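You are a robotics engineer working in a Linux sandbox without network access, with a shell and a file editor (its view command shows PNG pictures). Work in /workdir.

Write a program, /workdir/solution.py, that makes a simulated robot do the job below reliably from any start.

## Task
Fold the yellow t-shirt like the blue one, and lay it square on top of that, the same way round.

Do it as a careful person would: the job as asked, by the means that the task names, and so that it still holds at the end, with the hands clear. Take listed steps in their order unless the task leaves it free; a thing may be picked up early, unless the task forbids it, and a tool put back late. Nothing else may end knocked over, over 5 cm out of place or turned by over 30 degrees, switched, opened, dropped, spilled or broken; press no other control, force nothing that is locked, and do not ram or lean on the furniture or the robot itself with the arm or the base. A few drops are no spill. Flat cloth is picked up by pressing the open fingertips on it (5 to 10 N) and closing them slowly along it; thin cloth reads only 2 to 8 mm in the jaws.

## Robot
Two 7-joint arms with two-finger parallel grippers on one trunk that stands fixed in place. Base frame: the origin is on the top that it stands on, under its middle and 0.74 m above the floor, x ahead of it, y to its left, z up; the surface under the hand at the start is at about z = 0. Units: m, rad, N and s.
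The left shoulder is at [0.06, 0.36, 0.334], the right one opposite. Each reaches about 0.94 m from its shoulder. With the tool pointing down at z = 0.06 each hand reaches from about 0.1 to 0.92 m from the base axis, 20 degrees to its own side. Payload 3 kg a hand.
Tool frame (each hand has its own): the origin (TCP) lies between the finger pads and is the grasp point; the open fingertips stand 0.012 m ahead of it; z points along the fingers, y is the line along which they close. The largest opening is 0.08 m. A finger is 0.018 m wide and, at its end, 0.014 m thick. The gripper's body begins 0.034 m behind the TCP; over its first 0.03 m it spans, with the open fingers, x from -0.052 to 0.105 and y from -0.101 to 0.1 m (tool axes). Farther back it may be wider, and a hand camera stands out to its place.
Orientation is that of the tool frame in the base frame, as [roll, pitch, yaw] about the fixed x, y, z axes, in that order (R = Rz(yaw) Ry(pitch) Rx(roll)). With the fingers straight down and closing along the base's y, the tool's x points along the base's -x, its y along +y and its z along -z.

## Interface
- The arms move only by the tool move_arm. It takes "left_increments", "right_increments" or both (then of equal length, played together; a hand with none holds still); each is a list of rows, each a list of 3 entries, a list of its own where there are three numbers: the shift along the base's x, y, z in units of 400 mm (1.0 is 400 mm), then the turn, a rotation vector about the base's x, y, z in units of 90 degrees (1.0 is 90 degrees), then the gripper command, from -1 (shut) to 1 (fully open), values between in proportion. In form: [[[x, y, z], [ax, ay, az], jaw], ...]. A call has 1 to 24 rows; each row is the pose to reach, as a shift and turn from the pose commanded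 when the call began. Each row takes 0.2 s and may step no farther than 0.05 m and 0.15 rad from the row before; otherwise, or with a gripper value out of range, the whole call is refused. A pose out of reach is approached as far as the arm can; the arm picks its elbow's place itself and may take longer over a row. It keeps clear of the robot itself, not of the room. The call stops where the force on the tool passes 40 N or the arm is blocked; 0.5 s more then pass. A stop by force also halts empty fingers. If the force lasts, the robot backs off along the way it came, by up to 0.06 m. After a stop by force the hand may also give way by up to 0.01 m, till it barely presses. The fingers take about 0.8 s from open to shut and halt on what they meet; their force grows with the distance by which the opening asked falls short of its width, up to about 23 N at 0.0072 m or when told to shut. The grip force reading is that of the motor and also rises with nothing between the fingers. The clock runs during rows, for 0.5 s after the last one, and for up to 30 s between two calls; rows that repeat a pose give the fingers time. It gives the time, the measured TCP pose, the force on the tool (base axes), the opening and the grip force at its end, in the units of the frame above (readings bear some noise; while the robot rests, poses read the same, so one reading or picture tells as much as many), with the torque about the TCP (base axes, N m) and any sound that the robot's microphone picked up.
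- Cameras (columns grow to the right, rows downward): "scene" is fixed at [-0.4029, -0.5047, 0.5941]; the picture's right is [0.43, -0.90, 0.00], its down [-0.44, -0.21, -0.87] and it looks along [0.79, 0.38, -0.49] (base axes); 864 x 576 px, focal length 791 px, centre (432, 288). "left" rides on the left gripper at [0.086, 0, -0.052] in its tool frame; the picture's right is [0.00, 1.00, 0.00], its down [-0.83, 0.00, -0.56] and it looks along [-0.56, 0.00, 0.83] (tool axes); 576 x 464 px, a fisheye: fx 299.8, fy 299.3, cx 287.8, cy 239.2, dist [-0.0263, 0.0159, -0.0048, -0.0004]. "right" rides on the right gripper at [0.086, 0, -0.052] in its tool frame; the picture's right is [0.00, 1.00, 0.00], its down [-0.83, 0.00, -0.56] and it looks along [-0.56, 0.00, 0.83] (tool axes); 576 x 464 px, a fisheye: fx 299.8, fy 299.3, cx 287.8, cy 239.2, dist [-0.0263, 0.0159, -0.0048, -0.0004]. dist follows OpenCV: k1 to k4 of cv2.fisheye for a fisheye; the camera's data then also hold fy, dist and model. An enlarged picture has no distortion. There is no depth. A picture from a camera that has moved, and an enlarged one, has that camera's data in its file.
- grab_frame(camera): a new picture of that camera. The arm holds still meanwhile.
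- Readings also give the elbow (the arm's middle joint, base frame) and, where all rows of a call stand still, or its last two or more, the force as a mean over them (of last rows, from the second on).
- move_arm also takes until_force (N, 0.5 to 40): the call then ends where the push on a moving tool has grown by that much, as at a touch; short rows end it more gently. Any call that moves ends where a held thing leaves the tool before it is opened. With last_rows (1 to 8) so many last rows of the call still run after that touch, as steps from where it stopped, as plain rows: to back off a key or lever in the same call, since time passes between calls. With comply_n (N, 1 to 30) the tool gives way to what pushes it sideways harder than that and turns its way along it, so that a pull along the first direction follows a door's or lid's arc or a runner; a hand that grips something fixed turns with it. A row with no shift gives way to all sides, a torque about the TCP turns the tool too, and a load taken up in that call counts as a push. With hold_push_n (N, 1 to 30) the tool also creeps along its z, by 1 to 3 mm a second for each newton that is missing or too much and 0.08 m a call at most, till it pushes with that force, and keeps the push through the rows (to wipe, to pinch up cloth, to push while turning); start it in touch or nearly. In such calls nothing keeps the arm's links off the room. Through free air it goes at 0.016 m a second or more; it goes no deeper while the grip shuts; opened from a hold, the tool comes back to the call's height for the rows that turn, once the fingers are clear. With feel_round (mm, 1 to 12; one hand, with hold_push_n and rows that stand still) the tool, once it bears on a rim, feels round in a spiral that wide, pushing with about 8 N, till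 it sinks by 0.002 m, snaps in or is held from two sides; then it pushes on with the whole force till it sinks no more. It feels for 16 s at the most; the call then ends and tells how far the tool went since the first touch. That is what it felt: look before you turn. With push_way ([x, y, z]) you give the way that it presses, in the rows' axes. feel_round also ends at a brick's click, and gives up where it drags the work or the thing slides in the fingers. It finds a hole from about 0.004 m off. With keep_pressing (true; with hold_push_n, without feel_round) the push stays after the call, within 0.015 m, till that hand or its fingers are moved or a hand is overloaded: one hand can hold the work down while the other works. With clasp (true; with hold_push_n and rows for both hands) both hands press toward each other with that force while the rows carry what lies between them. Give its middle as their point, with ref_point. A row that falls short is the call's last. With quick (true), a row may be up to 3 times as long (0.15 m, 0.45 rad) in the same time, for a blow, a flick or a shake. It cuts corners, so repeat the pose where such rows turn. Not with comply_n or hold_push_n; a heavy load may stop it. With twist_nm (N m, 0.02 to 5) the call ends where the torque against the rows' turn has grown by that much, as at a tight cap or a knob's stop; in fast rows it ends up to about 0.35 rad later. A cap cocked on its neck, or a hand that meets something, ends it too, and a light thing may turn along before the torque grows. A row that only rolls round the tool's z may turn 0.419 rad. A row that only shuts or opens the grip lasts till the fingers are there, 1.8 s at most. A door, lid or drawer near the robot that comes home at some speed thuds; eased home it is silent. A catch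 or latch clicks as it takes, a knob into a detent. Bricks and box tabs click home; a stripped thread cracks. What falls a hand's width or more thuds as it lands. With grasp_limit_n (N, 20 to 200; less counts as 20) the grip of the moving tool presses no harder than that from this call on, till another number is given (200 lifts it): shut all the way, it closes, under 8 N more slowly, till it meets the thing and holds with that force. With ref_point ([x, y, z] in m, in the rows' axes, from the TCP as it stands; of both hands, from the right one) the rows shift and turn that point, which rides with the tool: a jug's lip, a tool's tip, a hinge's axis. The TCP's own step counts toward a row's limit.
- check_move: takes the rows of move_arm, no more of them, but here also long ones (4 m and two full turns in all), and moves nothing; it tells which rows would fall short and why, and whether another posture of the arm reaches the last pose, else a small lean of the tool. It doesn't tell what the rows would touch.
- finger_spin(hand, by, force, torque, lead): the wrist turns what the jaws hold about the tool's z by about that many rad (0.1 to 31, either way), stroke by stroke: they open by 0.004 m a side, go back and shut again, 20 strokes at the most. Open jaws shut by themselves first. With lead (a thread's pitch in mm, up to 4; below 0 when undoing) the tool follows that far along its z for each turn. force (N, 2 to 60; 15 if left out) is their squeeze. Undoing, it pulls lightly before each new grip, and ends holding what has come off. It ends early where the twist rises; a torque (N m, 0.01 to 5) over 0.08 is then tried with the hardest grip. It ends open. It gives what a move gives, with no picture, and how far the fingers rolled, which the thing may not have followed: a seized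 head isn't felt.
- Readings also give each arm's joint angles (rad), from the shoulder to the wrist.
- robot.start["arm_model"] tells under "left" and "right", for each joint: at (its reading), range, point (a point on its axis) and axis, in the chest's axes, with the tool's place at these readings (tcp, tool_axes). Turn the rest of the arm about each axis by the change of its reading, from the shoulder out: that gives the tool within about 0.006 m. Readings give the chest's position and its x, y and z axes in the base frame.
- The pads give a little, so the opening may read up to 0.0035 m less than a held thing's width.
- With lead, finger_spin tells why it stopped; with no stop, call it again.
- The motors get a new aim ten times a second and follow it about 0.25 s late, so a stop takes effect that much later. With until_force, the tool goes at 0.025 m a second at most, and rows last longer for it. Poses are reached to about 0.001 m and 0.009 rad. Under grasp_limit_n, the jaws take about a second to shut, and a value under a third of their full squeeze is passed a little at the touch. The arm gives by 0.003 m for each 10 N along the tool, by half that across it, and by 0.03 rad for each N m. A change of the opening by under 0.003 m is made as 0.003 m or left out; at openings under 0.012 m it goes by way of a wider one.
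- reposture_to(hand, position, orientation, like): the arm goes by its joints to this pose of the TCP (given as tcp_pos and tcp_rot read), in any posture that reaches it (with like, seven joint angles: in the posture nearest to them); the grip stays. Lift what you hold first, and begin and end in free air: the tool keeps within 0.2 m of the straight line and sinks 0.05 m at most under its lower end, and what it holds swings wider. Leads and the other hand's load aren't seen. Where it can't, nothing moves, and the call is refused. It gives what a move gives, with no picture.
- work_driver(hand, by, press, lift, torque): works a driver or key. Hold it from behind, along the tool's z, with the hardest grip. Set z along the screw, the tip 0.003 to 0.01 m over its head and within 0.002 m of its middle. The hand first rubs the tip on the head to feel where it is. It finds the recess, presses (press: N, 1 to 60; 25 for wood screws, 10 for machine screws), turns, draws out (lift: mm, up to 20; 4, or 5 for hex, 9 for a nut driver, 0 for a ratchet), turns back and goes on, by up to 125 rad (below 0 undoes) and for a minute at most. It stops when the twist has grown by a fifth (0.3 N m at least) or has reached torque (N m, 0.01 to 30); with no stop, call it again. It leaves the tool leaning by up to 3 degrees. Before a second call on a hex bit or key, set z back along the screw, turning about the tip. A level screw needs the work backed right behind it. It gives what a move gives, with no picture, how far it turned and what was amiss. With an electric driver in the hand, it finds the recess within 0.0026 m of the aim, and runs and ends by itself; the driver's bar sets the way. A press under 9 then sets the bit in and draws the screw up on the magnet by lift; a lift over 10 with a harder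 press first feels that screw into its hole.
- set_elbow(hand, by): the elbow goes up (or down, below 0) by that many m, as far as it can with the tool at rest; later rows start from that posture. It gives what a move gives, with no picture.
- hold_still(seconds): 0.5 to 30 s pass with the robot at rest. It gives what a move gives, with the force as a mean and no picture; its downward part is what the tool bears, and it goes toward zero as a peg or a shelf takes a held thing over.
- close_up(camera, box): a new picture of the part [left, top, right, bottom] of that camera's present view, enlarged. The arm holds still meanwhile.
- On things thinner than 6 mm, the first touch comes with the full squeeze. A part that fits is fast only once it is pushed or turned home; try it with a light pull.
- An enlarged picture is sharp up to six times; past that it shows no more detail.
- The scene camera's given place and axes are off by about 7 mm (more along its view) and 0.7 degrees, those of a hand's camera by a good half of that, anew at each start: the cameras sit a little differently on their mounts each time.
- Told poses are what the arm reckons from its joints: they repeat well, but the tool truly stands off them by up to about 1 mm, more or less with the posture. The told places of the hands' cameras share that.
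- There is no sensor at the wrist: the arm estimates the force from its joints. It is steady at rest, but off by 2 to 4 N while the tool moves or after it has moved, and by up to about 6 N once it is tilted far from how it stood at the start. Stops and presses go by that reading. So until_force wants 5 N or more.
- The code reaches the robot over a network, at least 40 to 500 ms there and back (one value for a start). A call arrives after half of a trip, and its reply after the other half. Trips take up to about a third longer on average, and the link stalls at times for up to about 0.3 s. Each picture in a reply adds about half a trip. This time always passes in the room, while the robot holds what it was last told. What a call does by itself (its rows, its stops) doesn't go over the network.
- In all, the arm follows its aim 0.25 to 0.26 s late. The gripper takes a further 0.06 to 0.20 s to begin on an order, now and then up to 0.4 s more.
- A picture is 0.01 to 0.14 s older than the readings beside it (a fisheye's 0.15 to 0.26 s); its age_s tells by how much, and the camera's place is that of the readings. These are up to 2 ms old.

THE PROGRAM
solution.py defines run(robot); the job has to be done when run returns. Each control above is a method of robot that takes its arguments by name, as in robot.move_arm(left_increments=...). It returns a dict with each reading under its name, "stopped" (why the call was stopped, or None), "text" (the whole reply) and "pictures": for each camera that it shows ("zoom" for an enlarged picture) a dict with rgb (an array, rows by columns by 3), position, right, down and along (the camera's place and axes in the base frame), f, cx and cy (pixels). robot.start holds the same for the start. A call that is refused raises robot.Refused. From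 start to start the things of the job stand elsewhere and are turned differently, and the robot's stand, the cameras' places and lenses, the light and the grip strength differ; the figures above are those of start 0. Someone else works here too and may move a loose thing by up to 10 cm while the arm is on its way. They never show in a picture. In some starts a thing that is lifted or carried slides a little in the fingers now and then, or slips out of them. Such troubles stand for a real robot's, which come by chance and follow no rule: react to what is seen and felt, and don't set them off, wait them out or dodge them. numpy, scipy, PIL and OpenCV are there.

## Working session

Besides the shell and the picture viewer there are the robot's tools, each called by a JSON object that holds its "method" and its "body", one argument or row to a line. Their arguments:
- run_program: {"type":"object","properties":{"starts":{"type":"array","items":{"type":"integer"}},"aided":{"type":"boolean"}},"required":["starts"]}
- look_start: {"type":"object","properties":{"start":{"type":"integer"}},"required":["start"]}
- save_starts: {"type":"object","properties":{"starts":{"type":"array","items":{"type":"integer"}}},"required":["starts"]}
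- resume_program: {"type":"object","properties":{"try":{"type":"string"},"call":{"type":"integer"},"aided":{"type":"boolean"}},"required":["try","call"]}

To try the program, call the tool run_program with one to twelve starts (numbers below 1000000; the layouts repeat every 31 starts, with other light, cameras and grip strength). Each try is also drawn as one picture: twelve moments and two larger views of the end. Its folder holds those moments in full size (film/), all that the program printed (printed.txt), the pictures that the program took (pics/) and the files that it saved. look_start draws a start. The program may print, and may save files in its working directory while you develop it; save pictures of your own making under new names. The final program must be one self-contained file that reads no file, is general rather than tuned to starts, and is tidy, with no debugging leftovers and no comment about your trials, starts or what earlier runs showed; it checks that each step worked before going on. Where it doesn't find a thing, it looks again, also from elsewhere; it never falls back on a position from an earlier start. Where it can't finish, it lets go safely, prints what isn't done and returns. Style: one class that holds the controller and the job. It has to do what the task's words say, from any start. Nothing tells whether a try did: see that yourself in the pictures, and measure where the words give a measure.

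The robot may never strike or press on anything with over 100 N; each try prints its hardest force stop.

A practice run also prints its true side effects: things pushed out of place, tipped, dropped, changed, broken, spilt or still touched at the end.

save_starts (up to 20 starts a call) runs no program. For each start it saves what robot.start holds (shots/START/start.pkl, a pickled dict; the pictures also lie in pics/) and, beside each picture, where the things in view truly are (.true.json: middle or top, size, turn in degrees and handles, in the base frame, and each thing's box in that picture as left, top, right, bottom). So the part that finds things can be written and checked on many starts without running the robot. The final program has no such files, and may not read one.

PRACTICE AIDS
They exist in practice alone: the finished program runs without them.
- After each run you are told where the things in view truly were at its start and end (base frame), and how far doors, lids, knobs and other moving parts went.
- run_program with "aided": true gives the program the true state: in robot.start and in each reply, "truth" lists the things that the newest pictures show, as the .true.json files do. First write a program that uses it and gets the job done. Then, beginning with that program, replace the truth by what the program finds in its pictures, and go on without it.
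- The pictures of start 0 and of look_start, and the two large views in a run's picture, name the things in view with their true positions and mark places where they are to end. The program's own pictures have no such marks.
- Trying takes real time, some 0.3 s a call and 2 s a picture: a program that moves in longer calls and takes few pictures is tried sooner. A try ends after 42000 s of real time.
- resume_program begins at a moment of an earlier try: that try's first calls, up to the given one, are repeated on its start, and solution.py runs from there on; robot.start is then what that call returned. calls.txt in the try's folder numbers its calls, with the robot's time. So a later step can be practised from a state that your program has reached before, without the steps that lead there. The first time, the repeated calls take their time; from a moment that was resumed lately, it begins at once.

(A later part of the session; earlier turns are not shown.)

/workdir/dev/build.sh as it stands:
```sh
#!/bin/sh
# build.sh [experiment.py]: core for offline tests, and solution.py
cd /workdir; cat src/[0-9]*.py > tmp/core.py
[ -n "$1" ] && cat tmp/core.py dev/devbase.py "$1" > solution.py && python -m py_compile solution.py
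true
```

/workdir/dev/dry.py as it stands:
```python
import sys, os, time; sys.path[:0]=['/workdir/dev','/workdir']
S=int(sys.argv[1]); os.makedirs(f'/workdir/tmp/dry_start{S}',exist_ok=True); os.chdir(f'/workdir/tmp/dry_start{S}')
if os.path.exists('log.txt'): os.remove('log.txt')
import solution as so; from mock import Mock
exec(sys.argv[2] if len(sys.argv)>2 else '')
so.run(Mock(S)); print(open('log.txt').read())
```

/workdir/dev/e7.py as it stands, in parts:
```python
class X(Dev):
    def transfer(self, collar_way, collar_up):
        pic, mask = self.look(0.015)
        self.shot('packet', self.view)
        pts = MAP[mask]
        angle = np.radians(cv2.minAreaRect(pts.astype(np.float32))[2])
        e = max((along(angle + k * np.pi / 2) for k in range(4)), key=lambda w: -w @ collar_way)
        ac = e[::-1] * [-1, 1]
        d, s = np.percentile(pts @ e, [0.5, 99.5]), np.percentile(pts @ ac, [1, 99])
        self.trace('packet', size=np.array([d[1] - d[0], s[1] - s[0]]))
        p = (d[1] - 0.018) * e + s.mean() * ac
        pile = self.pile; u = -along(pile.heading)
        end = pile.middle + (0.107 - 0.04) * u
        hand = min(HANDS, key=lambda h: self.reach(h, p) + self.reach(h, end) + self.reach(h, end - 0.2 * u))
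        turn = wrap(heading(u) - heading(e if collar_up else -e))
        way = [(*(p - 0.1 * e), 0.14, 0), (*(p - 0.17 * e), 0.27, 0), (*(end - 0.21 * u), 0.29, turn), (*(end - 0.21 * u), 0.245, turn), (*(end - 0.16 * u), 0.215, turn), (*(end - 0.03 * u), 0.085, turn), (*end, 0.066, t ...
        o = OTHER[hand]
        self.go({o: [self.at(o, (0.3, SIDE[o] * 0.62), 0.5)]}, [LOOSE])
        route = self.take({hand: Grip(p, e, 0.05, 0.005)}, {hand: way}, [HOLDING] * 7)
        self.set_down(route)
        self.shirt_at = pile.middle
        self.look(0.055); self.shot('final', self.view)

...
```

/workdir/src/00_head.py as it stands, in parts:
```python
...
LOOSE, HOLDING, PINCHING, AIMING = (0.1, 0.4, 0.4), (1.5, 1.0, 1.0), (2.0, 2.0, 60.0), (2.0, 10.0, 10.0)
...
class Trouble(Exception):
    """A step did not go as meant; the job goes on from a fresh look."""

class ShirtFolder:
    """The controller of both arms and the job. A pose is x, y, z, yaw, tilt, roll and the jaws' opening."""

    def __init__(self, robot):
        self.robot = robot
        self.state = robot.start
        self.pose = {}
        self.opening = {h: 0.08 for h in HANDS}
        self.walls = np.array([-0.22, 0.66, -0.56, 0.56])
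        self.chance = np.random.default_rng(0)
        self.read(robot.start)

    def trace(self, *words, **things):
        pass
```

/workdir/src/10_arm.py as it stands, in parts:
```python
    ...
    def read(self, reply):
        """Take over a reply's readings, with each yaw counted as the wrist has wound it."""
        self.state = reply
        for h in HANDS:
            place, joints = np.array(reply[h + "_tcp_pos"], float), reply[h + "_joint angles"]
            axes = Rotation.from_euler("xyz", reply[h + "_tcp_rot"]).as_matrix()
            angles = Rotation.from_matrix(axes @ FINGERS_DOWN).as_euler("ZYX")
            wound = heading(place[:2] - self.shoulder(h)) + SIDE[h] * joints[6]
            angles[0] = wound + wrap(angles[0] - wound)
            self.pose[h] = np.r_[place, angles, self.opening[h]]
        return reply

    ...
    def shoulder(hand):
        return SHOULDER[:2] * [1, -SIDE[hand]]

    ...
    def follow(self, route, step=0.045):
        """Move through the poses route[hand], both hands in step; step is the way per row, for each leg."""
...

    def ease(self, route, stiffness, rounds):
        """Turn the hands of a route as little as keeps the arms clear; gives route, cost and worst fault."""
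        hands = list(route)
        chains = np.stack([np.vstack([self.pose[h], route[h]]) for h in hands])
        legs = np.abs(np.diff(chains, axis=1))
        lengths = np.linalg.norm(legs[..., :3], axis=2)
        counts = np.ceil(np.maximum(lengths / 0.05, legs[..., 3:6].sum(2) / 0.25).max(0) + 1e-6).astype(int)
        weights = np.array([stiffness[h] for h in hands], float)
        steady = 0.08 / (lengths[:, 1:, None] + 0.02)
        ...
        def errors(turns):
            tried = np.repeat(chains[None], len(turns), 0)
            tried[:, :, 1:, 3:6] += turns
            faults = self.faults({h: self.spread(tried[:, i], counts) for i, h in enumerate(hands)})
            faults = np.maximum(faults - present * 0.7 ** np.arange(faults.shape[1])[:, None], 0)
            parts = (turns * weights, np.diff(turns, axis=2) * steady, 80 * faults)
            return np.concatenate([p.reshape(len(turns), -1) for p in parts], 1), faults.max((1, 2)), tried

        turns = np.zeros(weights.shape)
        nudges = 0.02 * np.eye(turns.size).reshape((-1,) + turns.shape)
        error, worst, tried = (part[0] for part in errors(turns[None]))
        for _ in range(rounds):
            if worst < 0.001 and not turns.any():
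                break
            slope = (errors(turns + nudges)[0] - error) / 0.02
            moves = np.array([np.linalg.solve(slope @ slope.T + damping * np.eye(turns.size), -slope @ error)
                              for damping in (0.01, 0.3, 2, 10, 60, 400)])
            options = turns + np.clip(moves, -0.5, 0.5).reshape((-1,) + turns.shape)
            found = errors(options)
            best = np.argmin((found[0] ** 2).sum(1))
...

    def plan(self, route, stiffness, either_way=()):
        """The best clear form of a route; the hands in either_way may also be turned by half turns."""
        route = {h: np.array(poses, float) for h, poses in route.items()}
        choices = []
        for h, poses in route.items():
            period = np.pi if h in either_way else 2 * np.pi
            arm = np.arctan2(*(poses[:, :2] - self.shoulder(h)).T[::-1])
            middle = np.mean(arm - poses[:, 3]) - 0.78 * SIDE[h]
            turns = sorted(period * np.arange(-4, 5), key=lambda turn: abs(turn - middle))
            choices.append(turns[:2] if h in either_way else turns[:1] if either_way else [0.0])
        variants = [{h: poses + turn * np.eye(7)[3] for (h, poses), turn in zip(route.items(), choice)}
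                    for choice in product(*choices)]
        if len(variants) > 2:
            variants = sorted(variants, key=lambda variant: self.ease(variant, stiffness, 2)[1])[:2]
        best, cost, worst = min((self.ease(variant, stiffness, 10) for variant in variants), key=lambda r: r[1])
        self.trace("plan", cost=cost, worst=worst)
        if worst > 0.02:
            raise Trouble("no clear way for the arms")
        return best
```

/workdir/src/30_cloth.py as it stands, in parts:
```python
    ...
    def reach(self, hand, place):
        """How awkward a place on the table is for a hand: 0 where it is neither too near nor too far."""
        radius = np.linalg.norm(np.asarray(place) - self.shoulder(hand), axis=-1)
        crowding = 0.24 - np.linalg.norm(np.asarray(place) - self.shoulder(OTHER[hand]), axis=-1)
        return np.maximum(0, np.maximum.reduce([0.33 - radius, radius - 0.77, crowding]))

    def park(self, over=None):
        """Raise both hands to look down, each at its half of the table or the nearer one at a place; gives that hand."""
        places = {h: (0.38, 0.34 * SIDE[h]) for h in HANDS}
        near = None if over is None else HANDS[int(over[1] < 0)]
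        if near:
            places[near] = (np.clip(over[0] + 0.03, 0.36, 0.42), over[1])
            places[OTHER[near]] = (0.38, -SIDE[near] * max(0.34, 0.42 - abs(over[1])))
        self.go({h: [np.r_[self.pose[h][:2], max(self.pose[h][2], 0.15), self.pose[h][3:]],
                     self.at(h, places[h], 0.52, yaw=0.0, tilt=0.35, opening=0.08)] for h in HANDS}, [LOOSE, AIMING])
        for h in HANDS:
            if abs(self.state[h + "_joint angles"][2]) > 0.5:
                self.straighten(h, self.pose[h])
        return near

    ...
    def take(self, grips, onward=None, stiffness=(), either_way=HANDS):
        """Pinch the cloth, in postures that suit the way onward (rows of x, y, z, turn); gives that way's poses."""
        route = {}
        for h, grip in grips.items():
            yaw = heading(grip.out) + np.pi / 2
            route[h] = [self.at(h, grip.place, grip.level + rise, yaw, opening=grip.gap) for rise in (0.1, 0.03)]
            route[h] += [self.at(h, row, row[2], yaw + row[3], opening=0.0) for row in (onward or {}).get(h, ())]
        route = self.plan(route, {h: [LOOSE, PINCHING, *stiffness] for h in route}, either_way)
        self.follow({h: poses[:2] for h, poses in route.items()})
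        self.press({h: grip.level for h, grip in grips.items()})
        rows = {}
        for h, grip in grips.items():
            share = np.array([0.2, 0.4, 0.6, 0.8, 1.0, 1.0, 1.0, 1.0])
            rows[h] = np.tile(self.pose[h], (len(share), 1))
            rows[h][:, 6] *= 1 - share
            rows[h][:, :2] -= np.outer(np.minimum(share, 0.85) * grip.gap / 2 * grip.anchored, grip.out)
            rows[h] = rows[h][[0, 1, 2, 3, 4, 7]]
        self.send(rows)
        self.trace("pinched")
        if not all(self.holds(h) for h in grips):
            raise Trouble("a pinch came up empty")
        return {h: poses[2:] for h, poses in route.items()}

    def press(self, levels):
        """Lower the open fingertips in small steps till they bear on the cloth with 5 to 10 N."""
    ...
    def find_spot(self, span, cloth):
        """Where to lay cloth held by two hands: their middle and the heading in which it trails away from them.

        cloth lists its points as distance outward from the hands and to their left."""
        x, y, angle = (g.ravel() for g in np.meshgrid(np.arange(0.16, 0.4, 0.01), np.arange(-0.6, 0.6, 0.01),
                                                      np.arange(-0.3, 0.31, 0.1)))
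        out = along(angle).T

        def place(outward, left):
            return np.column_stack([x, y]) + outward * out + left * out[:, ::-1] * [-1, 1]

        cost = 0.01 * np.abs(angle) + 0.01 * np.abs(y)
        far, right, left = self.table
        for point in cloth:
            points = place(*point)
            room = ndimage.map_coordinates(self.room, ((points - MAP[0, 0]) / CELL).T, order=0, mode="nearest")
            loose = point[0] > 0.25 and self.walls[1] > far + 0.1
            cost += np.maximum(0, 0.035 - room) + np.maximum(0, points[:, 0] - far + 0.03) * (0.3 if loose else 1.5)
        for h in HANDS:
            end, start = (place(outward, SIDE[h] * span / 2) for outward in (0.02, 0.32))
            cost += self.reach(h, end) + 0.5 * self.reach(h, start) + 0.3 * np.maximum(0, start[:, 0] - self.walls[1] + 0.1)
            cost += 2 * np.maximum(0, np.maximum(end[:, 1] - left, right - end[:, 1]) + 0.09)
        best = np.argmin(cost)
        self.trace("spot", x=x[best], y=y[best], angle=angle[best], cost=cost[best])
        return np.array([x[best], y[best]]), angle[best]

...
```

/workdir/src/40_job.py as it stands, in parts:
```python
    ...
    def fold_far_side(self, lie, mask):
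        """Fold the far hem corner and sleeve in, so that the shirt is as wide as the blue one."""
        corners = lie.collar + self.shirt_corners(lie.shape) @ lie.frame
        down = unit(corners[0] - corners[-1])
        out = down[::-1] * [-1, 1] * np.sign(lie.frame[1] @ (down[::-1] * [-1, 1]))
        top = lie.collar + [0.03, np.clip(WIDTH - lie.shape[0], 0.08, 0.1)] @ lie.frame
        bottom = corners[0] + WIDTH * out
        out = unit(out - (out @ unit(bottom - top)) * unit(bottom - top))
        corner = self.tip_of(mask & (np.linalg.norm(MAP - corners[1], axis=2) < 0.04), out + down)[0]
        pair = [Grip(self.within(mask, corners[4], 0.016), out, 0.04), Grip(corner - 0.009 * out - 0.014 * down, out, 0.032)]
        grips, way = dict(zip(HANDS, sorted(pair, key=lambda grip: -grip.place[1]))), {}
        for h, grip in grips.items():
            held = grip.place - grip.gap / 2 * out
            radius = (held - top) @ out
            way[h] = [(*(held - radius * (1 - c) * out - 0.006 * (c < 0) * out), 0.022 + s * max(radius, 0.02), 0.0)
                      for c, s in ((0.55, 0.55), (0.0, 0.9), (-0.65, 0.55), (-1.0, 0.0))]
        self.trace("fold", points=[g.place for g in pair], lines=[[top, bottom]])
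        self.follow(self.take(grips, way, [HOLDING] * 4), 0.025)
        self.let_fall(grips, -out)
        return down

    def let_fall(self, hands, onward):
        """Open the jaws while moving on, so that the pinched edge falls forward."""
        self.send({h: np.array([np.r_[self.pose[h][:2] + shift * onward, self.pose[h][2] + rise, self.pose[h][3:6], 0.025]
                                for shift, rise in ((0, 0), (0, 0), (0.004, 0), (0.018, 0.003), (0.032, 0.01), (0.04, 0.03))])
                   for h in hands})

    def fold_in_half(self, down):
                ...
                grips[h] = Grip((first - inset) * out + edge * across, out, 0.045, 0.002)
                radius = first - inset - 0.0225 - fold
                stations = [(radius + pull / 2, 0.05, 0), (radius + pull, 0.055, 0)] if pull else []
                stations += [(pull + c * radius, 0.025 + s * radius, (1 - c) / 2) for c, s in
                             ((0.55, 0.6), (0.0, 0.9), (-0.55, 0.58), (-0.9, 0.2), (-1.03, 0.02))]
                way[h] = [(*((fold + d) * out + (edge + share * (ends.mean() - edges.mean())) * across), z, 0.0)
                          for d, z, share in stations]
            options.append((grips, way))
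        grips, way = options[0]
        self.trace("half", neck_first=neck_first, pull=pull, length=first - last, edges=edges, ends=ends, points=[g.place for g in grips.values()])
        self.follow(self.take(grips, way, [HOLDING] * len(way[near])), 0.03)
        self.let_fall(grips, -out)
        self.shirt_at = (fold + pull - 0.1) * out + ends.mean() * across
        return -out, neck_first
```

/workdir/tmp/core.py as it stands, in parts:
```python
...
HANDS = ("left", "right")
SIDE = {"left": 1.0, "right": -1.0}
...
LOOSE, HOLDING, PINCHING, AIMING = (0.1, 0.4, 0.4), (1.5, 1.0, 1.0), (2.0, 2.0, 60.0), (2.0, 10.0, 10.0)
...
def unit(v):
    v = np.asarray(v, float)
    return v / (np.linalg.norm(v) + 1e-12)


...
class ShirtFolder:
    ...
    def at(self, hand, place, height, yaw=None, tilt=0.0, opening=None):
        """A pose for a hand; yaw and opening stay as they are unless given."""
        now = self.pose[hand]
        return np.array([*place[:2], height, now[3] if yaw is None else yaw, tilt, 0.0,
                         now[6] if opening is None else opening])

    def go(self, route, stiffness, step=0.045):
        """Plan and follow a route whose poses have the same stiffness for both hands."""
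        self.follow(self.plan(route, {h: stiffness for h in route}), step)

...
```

```bash
cd /workdir && python - <<'EOF'
s=open('src/10_arm.py').read()
old="""        turns = np.zeros(weights.shape)
        nudges = 0.02 * np.eye(turns.size).reshape((-1,) + turns.shape)
        error, worst, tried = (part[0] for part in errors(turns[None]))
"""
new="""        guesses = np.stack([np.zeros(weights.shape), [self.leaning(h, route[h], w) for h, w in zip(hands, weights)]])
        found = errors(guesses)
        best = np.argmin((found[0] ** 2).sum(1))
        turns, (error, worst, tried) = guesses[best], (part[best] for part in found)
        nudges = 0.02 * np.eye(turns.size).reshape((-1,) + turns.shape)
"""
assert old in s
s=s.replace(old,new)
old="""    def ease(self, route, stiffness, rounds):"""
new='''    def leaning(self, hand, poses, weights):
        """The tilts and rolls that bring the wrist back into easy reach at poses too near or too far."""
        arm = poses[:, :2] - self.shoulder(hand)
        span = np.hypot(np.linalg.norm(arm, axis=1) - 0.088, poses[:, 2] - 0.127)
        lean, bearing = (np.clip(span, 0.27, 0.68) - span) / 0.2, np.arctan2(arm[:, 1], arm[:, 0]) - poses[:, 3]
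        return np.column_stack([0 * lean, 1.2 * lean * np.cos(bearing), -lean * np.sin(bearing) * (weights[:, 2] < 20)])

    def ease(self, route, stiffness, rounds):'''
s=s.replace(old,new)
open('src/10_arm.py','w').write(s)
s=open('dev/e7.py').read()
s=s.replace("self.go({o: [self.at(o, (0.3, SIDE[o] * 0.62), 0.5)]}, [LOOSE])","self.go({o: [self.at(o, (0.3, np.clip(SIDE[o] * 0.62, self.table[1] + .15, self.table[2] - .15)), 0.5)]}, [LOOSE])")
open('dev/e7.py','w').write(s)
EOF
dev/build.sh dev/e7.py && for s in 16 29 0 13; do echo == $s; timeout 250 python dev/dry.py $s "import synth; synth.install(so)" 2>&1 | grep -v -e '<left>' -e '<right>' -e '<scene>' -e press -e floor -e 'pile ends' -e fits -e lie -e hanging | cut -c1-330; done
```

```text
== 16
   0.0     0 plan cost=0.04 worst=0.0
   2.9     0 survey table=[ 0.51  -0.726  0.67 ] walls=[-0.23   1.    -0.766  0.71 ] pile=Pile(middle=array([0.318, 0.322]), heading=np.float64(-3.141592653589793), length=0.21199999749660492, width=0.17599999904632568) shirt=[ 0.24  -0.124]
   2.9     0 spot x=0.26 y=-0.43 angle=0.0 cost=0.047
   2.9     0 plan cost=0.012 worst=0.0
   4.4     1 grips
   4.4     1 spot x=0.26 y=-0.43 angle=0.0 cost=0.047
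   4.4     2 plan cost=0.303 worst=0.0
  12.3     2 pinched l:[ 0.44  -0.27   0.016 -1.57  -0.     0.   ] F[0, 0, np.float64(7.499999999429453)] w=0.004 q=[0.8, 1.0, 0.3, 1.3, -0.3, 0.8, -0.4] r:[ 0.448 -0.62   0.015 -1.571 -0.    -0.   ] F[0, 0, np.float64(7.5000000001531655)] w=0.004 q=[-0.4, 0.5, -0.1, 2.5, 0.2, 0.2, 0.8]
  20.4     2 plan cost=0.079 worst=0.0
  24.9     3 fold
  24.9     3 plan cost=0.218 worst=0.001
  33.0     3 pinched l:[ 0.467 -0.341  0.016 -1.559 -0.13   0.   ] F[0, 0, np.float64(7.273742692770982)] w=0.004 q=[0.9, 1.3, 0.3, 0.8, -0.3, 0.9, -0.5] r:[ 0.465 -0.62   0.015  1.571  0.     0.   ] F[0, 0, np.float64(7.500000000005866)] w=0.004 q=[-0.4, 0.5, -0.1, 2.4, 0.2, 0.3, -2.3]
  36.4     3 plan cost=0.072 worst=0.0
  41.3     3 half neck_first=True pull=0.254 length=0.404 edges=[0.282 0.422] ends=[0.26  0.444]
  41.3     5 plan cost=2.5 worst=0.004
  53.4     5 pinched l:[ 0.282 -0.283  0.016 -0.027 -0.216 -0.   ] F[0, 0, np.float64(7.349999999725316)] w=0.004 q=[1.4, 0.9, -0.2, 1.7, -0.2, 0.6, 1.4] r:[ 0.422 -0.283  0.016  3.087 -0.391 -0.   ] F[0, 0, np.float64(7.349999999916871)] w=0.004 q=[-0.1, 0.4, 0.2, 2.5, -0.0, 0.6, -2.9]
  62.1     5 plan cost=0.166 worst=0.002
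  72.5     5 packet size=[0.214 0.184]
  72.5     5 plan cost=0.016 worst=0.0
  74.2     5   faults [(4, 'r.joint', 0.102), (4, 'r.lag', 0.085), (5, 'r.joint', 0.113), (5, 'arms', 0.006), (6, 'r.joint', 0.106), (7, 'r.joint', 0.093), (8, 'r.joint', 0.101)] {'right': [[0.35, -0.19, 0.11, -0.05, 0.09, 0.09], [0.38, 0.32, 0.07, -1.49, 0.27, -0.23]]}
  74.2     5 plan cost=1.375 worst=0.003
  86.8     5 pinched l:[ 0.3   0.52  0.5  -0.   -0.    0.  ] F[0, 0, 0] w=0.004 q=[0.5, -1.1, -0.6, 2.3, -0.5, 1.9, 0.1] r:[ 0.354 -0.215  0.016  3.169 -0.189  0.001] F[0, 0, np.float64(6.90000001807398)] w=0.004 q=[0.7, 0.3, -0.2, 2.8, 0.5, 0.3, -3.1]
  97.8     5 plan cost=0.072 worst=0.0

== 29
trouble a hand fell short of its way
   0.0     0 plan cost=0.044 worst=0.0
   3.3     0 survey table=[ 0.512 -0.822  0.57 ] walls=[-0.23   1.    -0.862  0.61 ] pile=Pile(middle=array([0.231, 0.071]), heading=np.float64(2.589937609065564), length=0.21173538267612457, width=0.18028953671455383) shirt=[ 0.228 -0.145]
   3.3     0 spot x=0.26 y=-0.43 angle=0.0 cost=0.046
   3.3     0 plan cost=0.012 worst=0.0
   4.6     1 grips
   4.6     1 spot x=0.26 y=-0.43 angle=0.0 cost=0.046
   4.6     2 plan cost=0.309 worst=0.001
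  12.5     2 pinched l:[ 0.44  -0.27   0.016 -1.57  -0.     0.   ] F[0, 0, np.float64(7.499999999429536)] w=0.004 q=[0.9, 1.0, 0.2, 1.3, -0.3, 0.8, -0.4] r:[ 0.444 -0.62   0.015 -1.571  0.001 -0.   ] F[0, 0, np.float64(7.500000000716132)] w=0.004 q=[-0.3, 0.5, -0.2, 2.5, 0.4, 0.2, 0.6]
  20.6     2 plan cost=0.096 worst=0.001
  25.3     3 fold
  25.3     4 plan cost=0.225 worst=0.001
  33.4     4 pinched l:[ 0.467 -0.34   0.016 -1.563 -0.135  0.   ] F[0, 0, np.float64(6.121878435214157)] w=0.004 q=[1.0, 1.7, 0.2, 0.1, -0.2, 1.2, -0.5] r:[ 0.465 -0.62   0.015  1.571  0.     0.   ] F[0, 0, np.float64(7.500000000006075)] w=0.004 q=[-0.4, 0.5, -0.1, 2.4, 0.2, 0.3, -2.3]
  34.9     4 short 
  34.9     4 state TROUBLE a hand fell short of its way l:[ 0.39  -0.325 -0.03  -1.603  0.073 -0.058] F[0, 0, np.float64(144.0442471745019)] w=0.004 q=[1.1, 1.7, 0.2, 0.1, -0.2, 1.4, -0.5] r:[ 0.419 -0.62   0.022  1.571 -0.    -0.   ] F[0, 0, 0] w=0.004 q=[-0.5, 0.4, -0.1, 2.5, 0.2, 0.2, -2.3]

== 0
   0.0     0 plan cost=0.098 worst=0.002
   3.9     0 survey table=[ 0.652 -0.928  0.478] walls=[-0.23   0.692 -0.968  0.518] pile=Pile(middle=array([ 0.224, -0.599]), heading=np.float64(0.0624186203523025), length=0.21570411324501038, width=0.17790289223194122) shirt=[ 0.245 -0.144]
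   3.9     0 spot x=0.31 y=-0.05 angle=0.2 cost=0.022
   3.9     0 plan cost=0.032 worst=0.0
   8.2     1 grips
   8.2     1 spot x=0.31 y=-0.05 angle=0.2 cost=0.022
   8.2     2 plan cost=0.551 worst=0.001
  15.9     2 pinched l:[ 0.456  0.142  0.015 -1.374 -0.018 -0.   ] F[0, 0, np.float64(7.500000000720253)] w=0.004 q=[0.3, 0.5, 0.2, 2.5, -0.3, 0.2, -0.6] r:[ 0.526 -0.202  0.015  1.764  0.002 -0.   ] F[0, 0, np.float64(7.500000000008489)] w=0.004 q=[0.5, 0.5, -0.1, 2.4, 0.2, 0.3, -1.6]
  23.8     2 plan cost=0.071 worst=0.001
  28.3     2 fold
  28.3     3 plan cost=0.088 worst=0.0
  36.0     3 pinched l:[ 0.559  0.087  0.016 -1.373 -0.     0.   ] F[0, 0, np.float64(7.499999999917354)] w=0.004 q=[0.4, 0.6, 0.1, 2.1, -0.1, 0.4, -0.8] r:[ 0.549 -0.197  0.016  1.769 -0.    -0.   ] F[0, 0, np.float64(7.4999999999467475)] w=0.004 q=[0.2, 0.5, 0.1, 2.3, -0.1, 0.3, -1.3]
  41.0     3 plan cost=0.052 worst=0.0
  45.5     3 half neck_first=True pull=0.0 length=0.404 edges=[0.316 0.455] ends=[0.294 0.477]
  45.5     4 plan cost=1.774 worst=0.003
  58.2     4 pinched l:[ 0.303  0.098  0.016  0.127 -0.186 -0.001] F[0, 0, np.float64(7.350000503979163)] w=0.004 q=[1.3, 0.4, -0.2, 2.8, 0.8, -0.1, 0.5] r:[ 0.438  0.126  0.016  3.346 -0.206 -0.   ] F[0, 0, np.float64(7.349999999723651)] w=0.004 q=[0.3, 0.9, 0.6, 1.8, -0.5, 0.8, -2.2]
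  64.4     4 plan cost=0.722 worst=0.006
  74.8     4 packet size=[0.214 0.182]
  74.8     4 plan cost=0.028 worst=0.0
  77.7     4 plan cost=0.264 worst=0.0
  86.0     4 pinched l:[0.3   0.328 0.5   0.863 0.17  0.152] F[0, 0, 0] w=0.004 q=[0.1, -0.8, -0.0, 2.3, 0.0, 1.9, 1.0] r:[ 0.41  -0.07   0.016  0.197 -0.003 -0.   ] F[0, 0, np.float64(6.899999999951684)] w=0.004 q=[0.6, 0.4, 0.0, 2.5, -0.1, 0.2, 0.6]
  94.7     4 plan cost=0.158 worst=0.001

== 13
trouble no clear way for the arms
   0.0     0 plan cost=0.036 worst=0.0
   2.5     0 survey table=[ 0.664 -0.718  0.674] walls=[-0.23   0.704 -0.758  0.714] pile=Pile(middle=array([ 0.304, -0.22 ]), heading=np.float64(-0.1448124469083112), length=0.21176007390022278, width=0.17704394459724426) shirt=[0.218 0.058]
   2.5     0 spot x=0.3 y=0.31 angle=-0.3 cost=0.022
   2.5     0 plan cost=0.012 worst=0.0
   3.8     1 grips
   3.8     1 spot x=0.3 y=0.31 angle=-0.3 cost=0.022
   3.8     2 plan cost=0.365 worst=0.001
  11.1     2 pinched l:[ 0.52   0.41   0.016  1.27  -0.    -0.   ] F[0, 0, np.float64(7.499999999974933)] w=0.004 q=[-0.2, 0.5, 0.0, 2.5, -0.1, 0.2, 1.2] r:[ 0.424  0.072  0.016  1.267 -0.     0.   ] F[0, 0, np.float64(7.49999999993967)] w=0.004 q=[0.7, 0.6, 0.2, 2.1, -0.2, 0.4, -0.2]
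  19.0     2 plan cost=0.065 worst=0.0
  23.1     2 fold
  23.1     2 plan cost=0.088 worst=0.0
  30.8     2 pinched l:[ 0.584  0.311  0.016 -1.871  0.     0.   ] F[0, 0, np.float64(7.49999999992643)] w=0.004 q=[0.1, 0.6, 0.0, 2.3, -0.0, 0.3, -1.8] r:[ 0.441  0.066  0.016  1.271 -0.     0.   ] F[0, 0, np.float64(7.4999999999243485)] w=0.004 q=[0.7, 0.6, 0.1, 2.1, -0.2, 0.4, -0.3]
  35.8     2 plan cost=0.091 worst=0.002
  40.7     2 half neck_first=False pull=0.114 length=0.404 edges=[0.219 0.357] ends=[0.197 0.378]
  40.7     3   faults [(0, 'r.lag', 0.297), (0, 'r.mast', 0.062), (1, 'r.joint', 0.064), (1, 'r.lag', 0.135), (1, 'arms', 0.051), (2, 'r.joint', 0.058), (2, 'arms', 0.007), (3, 'r.joint', 0.009), (3, 'r.mast', 0.009), (4, 'r.joint', 0.049), (5, 'r.joint', 0.095), (5, 'arms', 0.055), (6, 'r.joint', 0.143), (6, 'r.lag', 0.008), (6
  40.7     3   faults [(0, 'l.lag', 0.019), (0, 'r.lag', 0.007), (0, 'arms', 0.075), (1, 'r.mast', 0.007), (1, 'arms', 0.074), (2, 'arms', 0.032), (3, 'arms', 0.031), (4, 'arms', 0.029), (5, 'r.mast', 0.011), (5, 'arms', 0.014), (6, 'r.mast', 0.022), (6, 'arms', 0.018), (7, 'r.mast', 0.037), (7, 'arms', 0.029), (8, 'r.mast', 0.0
  40.7     3 plan cost=22.118 worst=0.028
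  40.7     3 state TROUBLE no clear way for the arms l:[ 0.42   0.269  0.52   0.     0.35  -0.   ] F[0, 0, 0] w=0.004 q=[-0.4, -0.4, 0.4, 1.9, 0.2, 1.9, 0.1] r:[ 0.38 -0.34  0.52 -0.    0.35 -0.  ] F[0, 0, 0] w=0.004 q=[0.3, -0.5, -0.2, 2.0, -0.0, 1.9, 0.2]
```

```bash
cd /workdir && python - <<'EOF'
s=open('src/30_cloth.py').read()
old="""            cost += self.reach(h, end) + 0.5 * self.reach(h, start) + 0.3 * np.maximum(0, start[:, 0] - self.walls[1] + 0.1)
"""
new="""            near, wide = (np.linalg.norm(points - self.shoulder(h), axis=1) for points in (end, start))
            cost += 0.3 * self.reach(h, end) + np.maximum(0, 0.25 - near) + 0.5 * np.maximum(0, wide - 0.72)
            cost += 0.3 * np.maximum(0, start[:, 0] - self.walls[1] + 0.1)
"""
assert old in s
s=s.replace(old,new)
open('src/30_cloth.py','w').write(s)
s=open('src/10_arm.py').read()
s=s.replace('raise Trouble("no clear way for the arms")','raise NoWay("no clear way for the arms")')
open('src/10_arm.py','w').write(s)
s=open('src/00_head.py').read()
s=s.replace('''class ShirtFolder:''','''class NoWay(Trouble):
    """A planned move is not safe, and nothing has moved."""


class ShirtFolder:''')
open('src/00_head.py','w').write(s)
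s=open('src/40_job.py').read()
old=s[s.index("        grips, way = options[0]"):s.index("        self.let_fall(grips, -out)\n        self.shirt_at = (fold")]
new='''        self.trace("half", neck_first=neck_first, pull=pull, length=first - last, edges=edges, ends=ends, points=[g.place for g in grips.values()])
        for grips, way in options:
            try:
                self.follow(self.take(grips, way, [HOLDING] * len(way[near])), 0.03)
                break
            except NoWay:
                pass
        else:
            raise Trouble("no way to fold in half")
'''
s=s.replace(old,new)
open('src/40_job.py','w').write(s)
EOF
dev/build.sh dev/e7.py && for s in 16 29 17 30 9 18 5 13; do echo == $s; timeout 250 python dev/dry.py $s "import synth; synth.install(so)" 2>&1 | grep -e spot -e TROUBLE -e half -e faults -e 'plan cost=[1-9]' -e Error | cut -c1-230; done
```

```text
== 16
   2.9     0 spot x=0.21 y=-0.32 angle=0.3 cost=0.03
   4.2     1 spot x=0.21 y=-0.32 angle=0.3 cost=0.03
  20.0     2   faults [(1, 'l.lag', 0.008), (1, 'r.joint', 0.006), (1, 'r.lag', 0.006)] {'left': [[0.18, -0.14, 0.15, -1.3, 0.0, -0.0], [0.38, 0.34, 0.52, 0.0, 0.35, 0.0]], 'right': [[0.28, -0.48, 0.15, 1.63, -0.72, 0.2], [0.36, -
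  20.0     2 plan cost=2.54 worst=0.016
  45.8     3 half neck_first=True pull=0.129 length=0.406 edges=[0.128 0.267] ends=[0.106 0.289]
  45.8     4   faults [(0, 'l.lag', 0.017), (0, 'r.lag', 0.016), (0, 'arms', 0.027), (1, 'arms', 0.079), (2, 'l.mast', 0.04), (2, 'arms', 0.067), (3, 'l.mast', 0.046), (3, 'arms', 0.011), (4, 'l.mast', 0.045), (4, 'arms', 0.01), (
  45.8     4 plan cost=9.313 worst=0.005
  76.4     5 plan cost=2.284 worst=0.002
== 29
   3.3     0 spot x=0.22 y=-0.35 angle=0.2 cost=0.029
   4.4     1 spot x=0.22 y=-0.35 angle=0.2 cost=0.029
  43.7     3 half neck_first=True pull=0.166 length=0.404 edges=[0.168 0.306] ends=[0.146 0.329]
  43.7     4   faults [(0, 'l.lag', 0.035), (2, 'l.mast', 0.017), (3, 'l.mast', 0.02), (4, 'l.mast', 0.014), (7, 'arms', 0.01), (8, 'arms', 0.012)] {'left': [[0.21, -0.18, 0.1, 0.14, -0.15, -0.5], [0.24, -0.34, 0.03, 0.17, 0.33, -
  43.7     4 plan cost=5.626 worst=0.003
  64.4     5   faults [(0, 'arms', 0.027), (1, 'l.lag', 0.026), (1, 'l.wall', 0.029)] {'left': [[0.25, -0.38, 0.15, -2.78, -0.37, 0.43], [0.38, 0.34, 0.52, -0.07, 0.35, -0.0]], 'right': [[0.39, -0.35, 0.15, 3.19, -0.76, 0.35], [0.
  64.4     5 plan cost=1.73 worst=0.013
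  79.3     5 plan cost=1.839 worst=0.004
== 17
   2.7     0 spot x=0.21 y=-0.32 angle=0.3 cost=0.03
   4.0     1 spot x=0.21 y=-0.32 angle=0.3 cost=0.03
  19.8     2   faults [(1, 'l.lag', 0.009), (1, 'r.joint', 0.01), (1, 'r.lag', 0.006)] {'left': [[0.18, -0.14, 0.15, -1.28, 0.0, -0.0], [0.38, 0.34, 0.52, 0.0, 0.35, 0.0]], 'right': [[0.28, -0.48, 0.15, 1.6, -0.7, 0.15], [0.36, -0
  19.8     2 plan cost=5.956 worst=0.023
  19.8     2 state TROUBLE no clear way for the arms l:[ 0.177 -0.144  0.018 -1.284  0.    -0.   ] F[0, 0, 0] w=0.004 q=[1.0, 0.6, 0.3, 2.3, -0.5, 0.4, 0.4] r:[ 0.282 -0.484  0.018  1.861 -0.216  0.076] F[0, 0, np.float64(1.421169
== 30
   2.9     0 spot x=0.22 y=-0.35 angle=0.2 cost=0.029
   4.0     1 spot x=0.22 y=-0.35 angle=0.2 cost=0.029
  19.6     2   faults [(1, 'l.lag', 0.007), (1, 'r.joint', 0.009), (1, 'r.lag', 0.006)] {'left': [[0.2, -0.17, 0.15, -1.37, -0.0, -0.0], [0.38, 0.34, 0.52, 0.0, 0.35, 0.0]], 'right': [[0.27, -0.52, 0.15, 1.75, -0.77, -0.02], [0.38
  19.6     2 plan cost=2.495 worst=0.014
  47.3     3 half neck_first=True pull=0.166 length=0.404 edges=[0.168 0.306] ends=[0.146 0.329]
  47.3     4   faults [(0, 'l.lag', 0.007), (3, 'l.mast', 0.007), (4, 'l.mast', 0.007), (7, 'arms', 0.012), (8, 'arms', 0.015)] {'left': [[0.21, -0.18, 0.1, 0.17, 0.3, -0.32], [0.24, -0.34, 0.03, 0.09, 0.28, -0.32]], 'right': [[0.
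  47.3     4 plan cost=5.952 worst=0.005
  82.5     5   faults [(2, 'r.joint', 0.006), (3, 'r.joint', 0.018), (4, 'r.joint', 0.073), (4, 'r.lag', 0.03), (4, 'r.wall', 0.016), (4, 'arms', 0.01), (5, 'r.joint', 0.083), (5, 'arms', 0.014), (6, 'r.joint', 0.074), (6, 'arms',
  82.5     5 plan cost=2.006 worst=0.003
== 9
   2.9     0 spot x=0.21 y=-0.32 angle=0.3 cost=0.03
   4.2     1 spot x=0.21 y=-0.32 angle=0.3 cost=0.03
  20.0     2   faults [(1, 'l.lag', 0.008), (1, 'r.joint', 0.009), (1, 'r.lag', 0.006)] {'left': [[0.18, -0.14, 0.15, -1.28, 0.0, -0.0], [0.38, 0.34, 0.52, 0.0, 0.35, 0.0]], 'right': [[0.28, -0.48, 0.15, 1.58, -0.69, 0.18], [0.36,
  20.0     2 plan cost=4.599 worst=0.021
  20.0     2 state TROUBLE no clear way for the arms l:[ 0.177 -0.144  0.018 -1.278  0.    -0.   ] F[0, 0, 0] w=0.004 q=[1.0, 0.6, 0.3, 2.3, -0.4, 0.3, 0.4] r:[ 0.282 -0.484  0.018  1.866 -0.219  0.095] F[0, 0, np.float64(7.619035
== 18
   3.5     0 spot x=0.23 y=-0.35 angle=0.2 cost=0.028
   4.6     1 spot x=0.23 y=-0.35 angle=0.2 cost=0.028
  20.2     2   faults [(1, 'r.joint', 0.007)] {'left': [[0.21, -0.17, 0.15, -1.37, -0.0, -0.0], [0.38, 0.34, 0.52, 0.0, 0.35, 0.0]], 'right': [[0.28, -0.52, 0.15, 1.7, -0.74, -0.02], [0.39, -0.32, 0.52, 0.17, 0.35, 0.02]]}
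  20.2     2 plan cost=1.518 worst=0.01
  46.6     3 half neck_first=True pull=0.166 length=0.404 edges=[0.178 0.316] ends=[0.156 0.339]
  46.6     4   faults [(0, 'l.lag', 0.013), (1, 'arms', 0.013), (2, 'arms', 0.012), (3, 'l.mast', 0.006), (6, 'arms', 0.011), (7, 'arms', 0.011), (8, 'arms', 0.011)] {'left': [[0.22, -0.18, 0.1, -3.04, 0.05, 0.39], [0.25, -0.34, 0
  46.6     4   faults [(0, 'l.lag', 0.009), (0, 'r.joint', 0.008), (0, 'r.lag', 0.01), (0, 'arms', 0.058), (1, 'l.mast', 0.008), (1, 'arms', 0.042), (2, 'l.mast', 0.014), (2, 'arms', 0.041), (3, 'l.mast', 0.012), (7, 'l.mast', 0.0
  46.6     4 plan cost=7.6 worst=0.009
  81.0     5   faults [(4, 'r.joint', 0.041), (4, 'r.lag', 0.086), (5, 'r.lag', 0.107), (5, 'r.mast', 0.013), (6, 'r.mast', 0.013), (7, 'r.mast', 0.019)] {'right': [[0.29, -0.19, 0.11, 0.19, 0.26, -0.11], [0.41, 0.24, 0.07, -1.39,
  81.0     5 plan cost=1.448 worst=0.003
== 5
   2.9     0 spot x=0.21 y=-0.32 angle=0.3 cost=0.03
   4.2     1 spot x=0.21 y=-0.32 angle=0.3 cost=0.03
  20.0     2   faults [(1, 'l.lag', 0.01), (1, 'r.joint', 0.011), (1, 'r.lag', 0.007), (1, 'r.wall', 0.007)] {'left': [[0.18, -0.14, 0.15, -1.28, 0.0, -0.0], [0.38, 0.34, 0.52, 0.0, 0.35, 0.0]], 'right': [[0.28, -0.48, 0.15, 1.55,
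  20.0     2 plan cost=10.693 worst=0.029
  20.0     2 state TROUBLE no clear way for the arms l:[ 0.177 -0.144  0.018 -1.284  0.    -0.   ] F[0, 0, 0] w=0.004 q=[1.0, 0.6, 0.3, 2.3, -0.5, 0.4, 0.4] r:[ 0.282 -0.484  0.018  1.861 -0.203  0.05 ] F[0, 0, np.float64(4.414591
== 13
   2.5     0 spot x=0.25 y=0.31 angle=-0.3 cost=0.021
   3.8     1 spot x=0.25 y=0.31 angle=-0.3 cost=0.021
  39.9     3 half neck_first=False pull=0.114 length=0.404 edges=[0.171 0.309] ends=[0.15  0.331]
  39.9     4   faults [(0, 'l.lag', 0.03), (0, 'r.lag', 0.014), (1, 'l.lag', 0.011), (1, 'arms', 0.027), (2, 'r.mast', 0.008), (2, 'arms', 0.016), (3, 'r.mast', 0.01), (3, 'arms', 0.006), (4, 'r.mast', 0.008), (4, 'arms', 0.009), 
  39.9     4 plan cost=5.121 worst=0.007
  63.5     5 plan cost=1.657 worst=0.003
```

```bash
cd /workdir && python - <<'EOF'
s=open('src/30_cloth.py').read()
old=s[s.index("        self.go({h: [np.r_[self.pose[h][:2], max"):s.index("        for h in HANDS:\n            if abs(self.state[h + \"_joint angles\"][2])")]
new='''        route = {}
        for h in HANDS:
            risen = np.r_[self.pose[h][:2], max(self.pose[h][2], 0.08), self.pose[h][3:]]
            end = self.at(h, places[h], 0.52, yaw=0.0, tilt=0.35, opening=0.08)
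            route[h] = [risen, self.between(h, risen, end), end]
        self.go(route, [HOLDING, LOOSE, AIMING])
'''
s=s.replace(old,new)
s=s.replace('''    def park(self, over=None):''','''    def between(self, hand, first, last):
        """A pose halfway between two that keeps away from the hand's shoulder."""
        pose = (first + last) / 2
        arm = pose[:2] - self.shoulder(hand)
        pose[:2] += unit(arm) * max(0, 0.4 - np.linalg.norm(arm))
        return pose

    def park(self, over=None):''')
old=s[s.index("        route = self.plan(route, {h: [LOOSE, PINCHING"):s.index("        self.press({h: grip.level")]
new='''        route = self.plan(route, {h: [LOOSE, LOOSE, PINCHING, *stiffness] for h in route}, either_way, detour=True)
        self.follow({h: poses[:3] for h, poses in route.items()})
'''
s=s.replace(old,new)
s=s.replace("return {h: poses[2:] for h, poses in route.items()}","return {h: poses[3:] for h, poses in route.items()}")
open('src/30_cloth.py','w').write(s)
s=open('src/10_arm.py').read()
s=s.replace("def plan(self, route, stiffness, either_way=()):","def plan(self, route, stiffness, either_way=(), detour=False):")
s=s.replace("""        if len(variants) > 2:""","""        if detour:
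            variants = [{h: np.vstack([self.between(h, self.pose[h], poses[0]), poses]) for h, poses in variant.items()}
                        for variant in variants]
        if len(variants) > 2:""")
open('src/10_arm.py','w').write(s)
s=open('src/30_cloth.py').read()
s=s.replace("cost = 0.01 * np.abs(angle) + 0.01 * np.abs(y)","cost = 0.02 * np.abs(angle) + 0.01 * np.abs(y) - 0.1 * np.minimum(x, 0.3)")
open('src/30_cloth.py','w').write(s)
EOF
dev/build.sh dev/e7.py && for s in 16 29 17 30 9 18 5 13 0; do echo == $s; timeout 250 python dev/dry.py $s "import synth; synth.install(so)" 2>&1 | grep -e spot -e TROUBLE -e half -e faults -e 'plan cost=[1-9]' -e Error | cut -c1-200; done
```

```text
== 16
   2.9     0 spot x=0.24 y=-0.38 angle=0.1 cost=0.008
   4.8     1 spot x=0.24 y=-0.38 angle=0.1 cost=0.008
  41.9     3 half neck_first=True pull=0.202 length=0.406 edges=[0.224 0.363] ends=[0.202 0.385]
  41.9     4 plan cost=3.951 worst=0.005
  74.4     4   faults [(1, 'r.joint', 0.013), (2, 'r.joint', 0.011), (4, 'r.joint', 0.011), (5, 'r.joint', 0.094), (5, 'r.lag', 0.321), (5, 'r.table', 0.052), (6, 'r.joint', 0.083), (6, 'arms', 0.043)
  74.4     4 plan cost=1.362 worst=0.002
== 29
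   3.3     0 spot x=0.24 y=-0.38 angle=0.1 cost=0.007
   5.2     1 spot x=0.24 y=-0.38 angle=0.1 cost=0.007
  42.3     3 half neck_first=True pull=0.202 length=0.406 edges=[0.224 0.363] ends=[0.202 0.385]
  42.3     4 plan cost=3.413 worst=0.006
  74.6     5 plan cost=1.257 worst=0.002
== 17
   2.9     0 spot x=0.24 y=-0.38 angle=0.1 cost=0.008
   4.8     1 spot x=0.24 y=-0.38 angle=0.1 cost=0.008
  41.9     3 half neck_first=True pull=0.202 length=0.406 edges=[0.224 0.363] ends=[0.202 0.385]
  41.9     4 plan cost=4.072 worst=0.004
  75.0     4   faults [(4, 'r.joint', 0.007), (5, 'r.joint', 0.089), (5, 'r.lag', 0.047), (5, 'arms', 0.026), (6, 'r.joint', 0.087), (6, 'arms', 0.03), (7, 'r.joint', 0.082), (7, 'arms', 0.011), (8, '
  75.0     4 plan cost=1.115 worst=0.002
== 30
   2.9     0 spot x=0.24 y=-0.38 angle=0.1 cost=0.007
   4.8     1 spot x=0.24 y=-0.38 angle=0.1 cost=0.007
  41.9     3 half neck_first=True pull=0.202 length=0.406 edges=[0.224 0.363] ends=[0.202 0.385]
  41.9     4 plan cost=3.638 worst=0.005
  74.4     5   faults [(5, 'r.joint', 0.141), (5, 'r.lag', 0.065), (6, 'r.joint', 0.109), (6, 'r.lag', 0.007), (6, 'arms', 0.007), (7, 'r.joint', 0.108), (8, 'r.joint', 0.115), (9, 'r.joint', 0.115)] 
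== 9
   2.9     0 spot x=0.22 y=-0.35 angle=0.2 cost=0.011
   4.8     1 spot x=0.22 y=-0.35 angle=0.2 cost=0.011
  42.3     2 half neck_first=True pull=0.166 length=0.404 edges=[0.168 0.306] ends=[0.146 0.329]
  42.3     4   faults [(2, 'arms', 0.007), (3, 'arms', 0.009), (4, 'arms', 0.007), (5, 'arms', 0.007), (6, 'arms', 0.006), (8, 'arms', 0.008), (9, 'arms', 0.009)] {'left': [[0.32, 0.05, 0.31, 0.11, 0.
  42.3     4 plan cost=4.76 worst=0.01
== 18
   3.7     0 spot x=0.23 y=-0.35 angle=0.2 cost=0.007
   5.6     1 spot x=0.23 y=-0.35 angle=0.2 cost=0.007
  45.9     3 half neck_first=True pull=0.166 length=0.404 edges=[0.178 0.316] ends=[0.156 0.339]
  45.9     4   faults [(1, 'l.lag', 0.043), (2, 'l.mast', 0.017), (3, 'l.mast', 0.027), (4, 'l.mast', 0.025), (5, 'l.mast', 0.019), (6, 'l.mast', 0.038), (7, 'l.mast', 0.036), (7, 'arms', 0.007), (8, 
  45.9     4 plan cost=5.429 worst=0.003
  78.9     4   faults [(5, 'r.lag', 0.078), (6, 'r.lag', 0.008), (6, 'r.mast', 0.045), (7, 'r.mast', 0.045), (8, 'r.mast', 0.041), (9, 'r.mast', 0.034)] {'right': [[0.42, -0.19, 0.31, 1.68, 0.19, 0.01
  78.9     4   faults [(5, 'r.lag', 0.007), (5, 'r.wall', 0.027), (5, 'r.mast', 0.112), (5, 'arms', 0.01), (6, 'r.mast', 0.098), (6, 'arms', 0.01), (7, 'r.mast', 0.099), (8, 'r.mast', 0.09), (9, 'r.ma
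  78.9     4 plan cost=2.432 worst=0.012
== 5
   2.9     0 spot x=0.24 y=-0.38 angle=0.1 cost=0.009
   4.8     1 spot x=0.24 y=-0.38 angle=0.1 cost=0.009
  41.9     2 half neck_first=True pull=0.202 length=0.406 edges=[0.224 0.363] ends=[0.202 0.385]
  41.9     3 plan cost=3.984 worst=0.005
  74.2     4   faults [(5, 'r.joint', 0.18), (5, 'r.lag', 0.102), (5, 'arms', 0.062), (6, 'r.joint', 0.163), (6, 'r.lag', 0.053), (7, 'r.joint', 0.162), (8, 'r.joint', 0.162), (9, 'r.joint', 0.163)] {
  74.2     4 plan cost=1.589 worst=0.002
== 13
   2.5     0 spot x=0.3 y=0.31 angle=-0.3 cost=-0.005
   4.2     1 spot x=0.3 y=0.31 angle=-0.3 cost=-0.005
  40.9     2 half neck_first=False pull=0.114 length=0.404 edges=[0.219 0.357] ends=[0.197 0.378]
  40.9     3   faults [(1, 'r.joint', 0.042), (1, 'r.lag', 0.032), (1, 'arms', 0.037), (2, 'r.joint', 0.076), (2, 'arms', 0.105), (3, 'r.joint', 0.068), (3, 'arms', 0.084), (4, 'r.joint', 0.04), (4, '
  40.9     3 plan cost=2.673 worst=0.003
== 0
   3.3     0 spot x=0.28 y=0.04 angle=0.0 cost=-0.008
   7.8     1 spot x=0.28 y=0.04 angle=0.0 cost=-0.008
   7.8     2 plan cost=1.289 worst=0.001
  44.3     2 half neck_first=True pull=0.0 length=0.404 edges=[0.302 0.442] ends=[0.28  0.464]
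  44.3     3 plan cost=2.911 worst=0.005
  59.9     4   faults [(0, 'arms', 0.006), (1, 'r.joint', 0.01), (2, 'l.wall', 0.007), (2, 'r.joint', 0.067)] {'left': [[0.44, -0.16, 0.08, -0.42, 0.25, -0.13], [0.38, 0.35, 0.52, -0.0, 0.4, 0.02]], '
  59.9     4 plan cost=244.449 worst=0.068
  59.9     4 state TROUBLE no clear way for the arms l:[ 0.442 -0.162  0.058 -0.072  0.376 -0.214] F[0, 0, 0] w=0.004 q=[0.8, 0.8, 0.1, 1.7, 0.5, 0.9, 0.5] r:[ 0.302 -0.162  0.058 -0.004 -0.076  0.227
```

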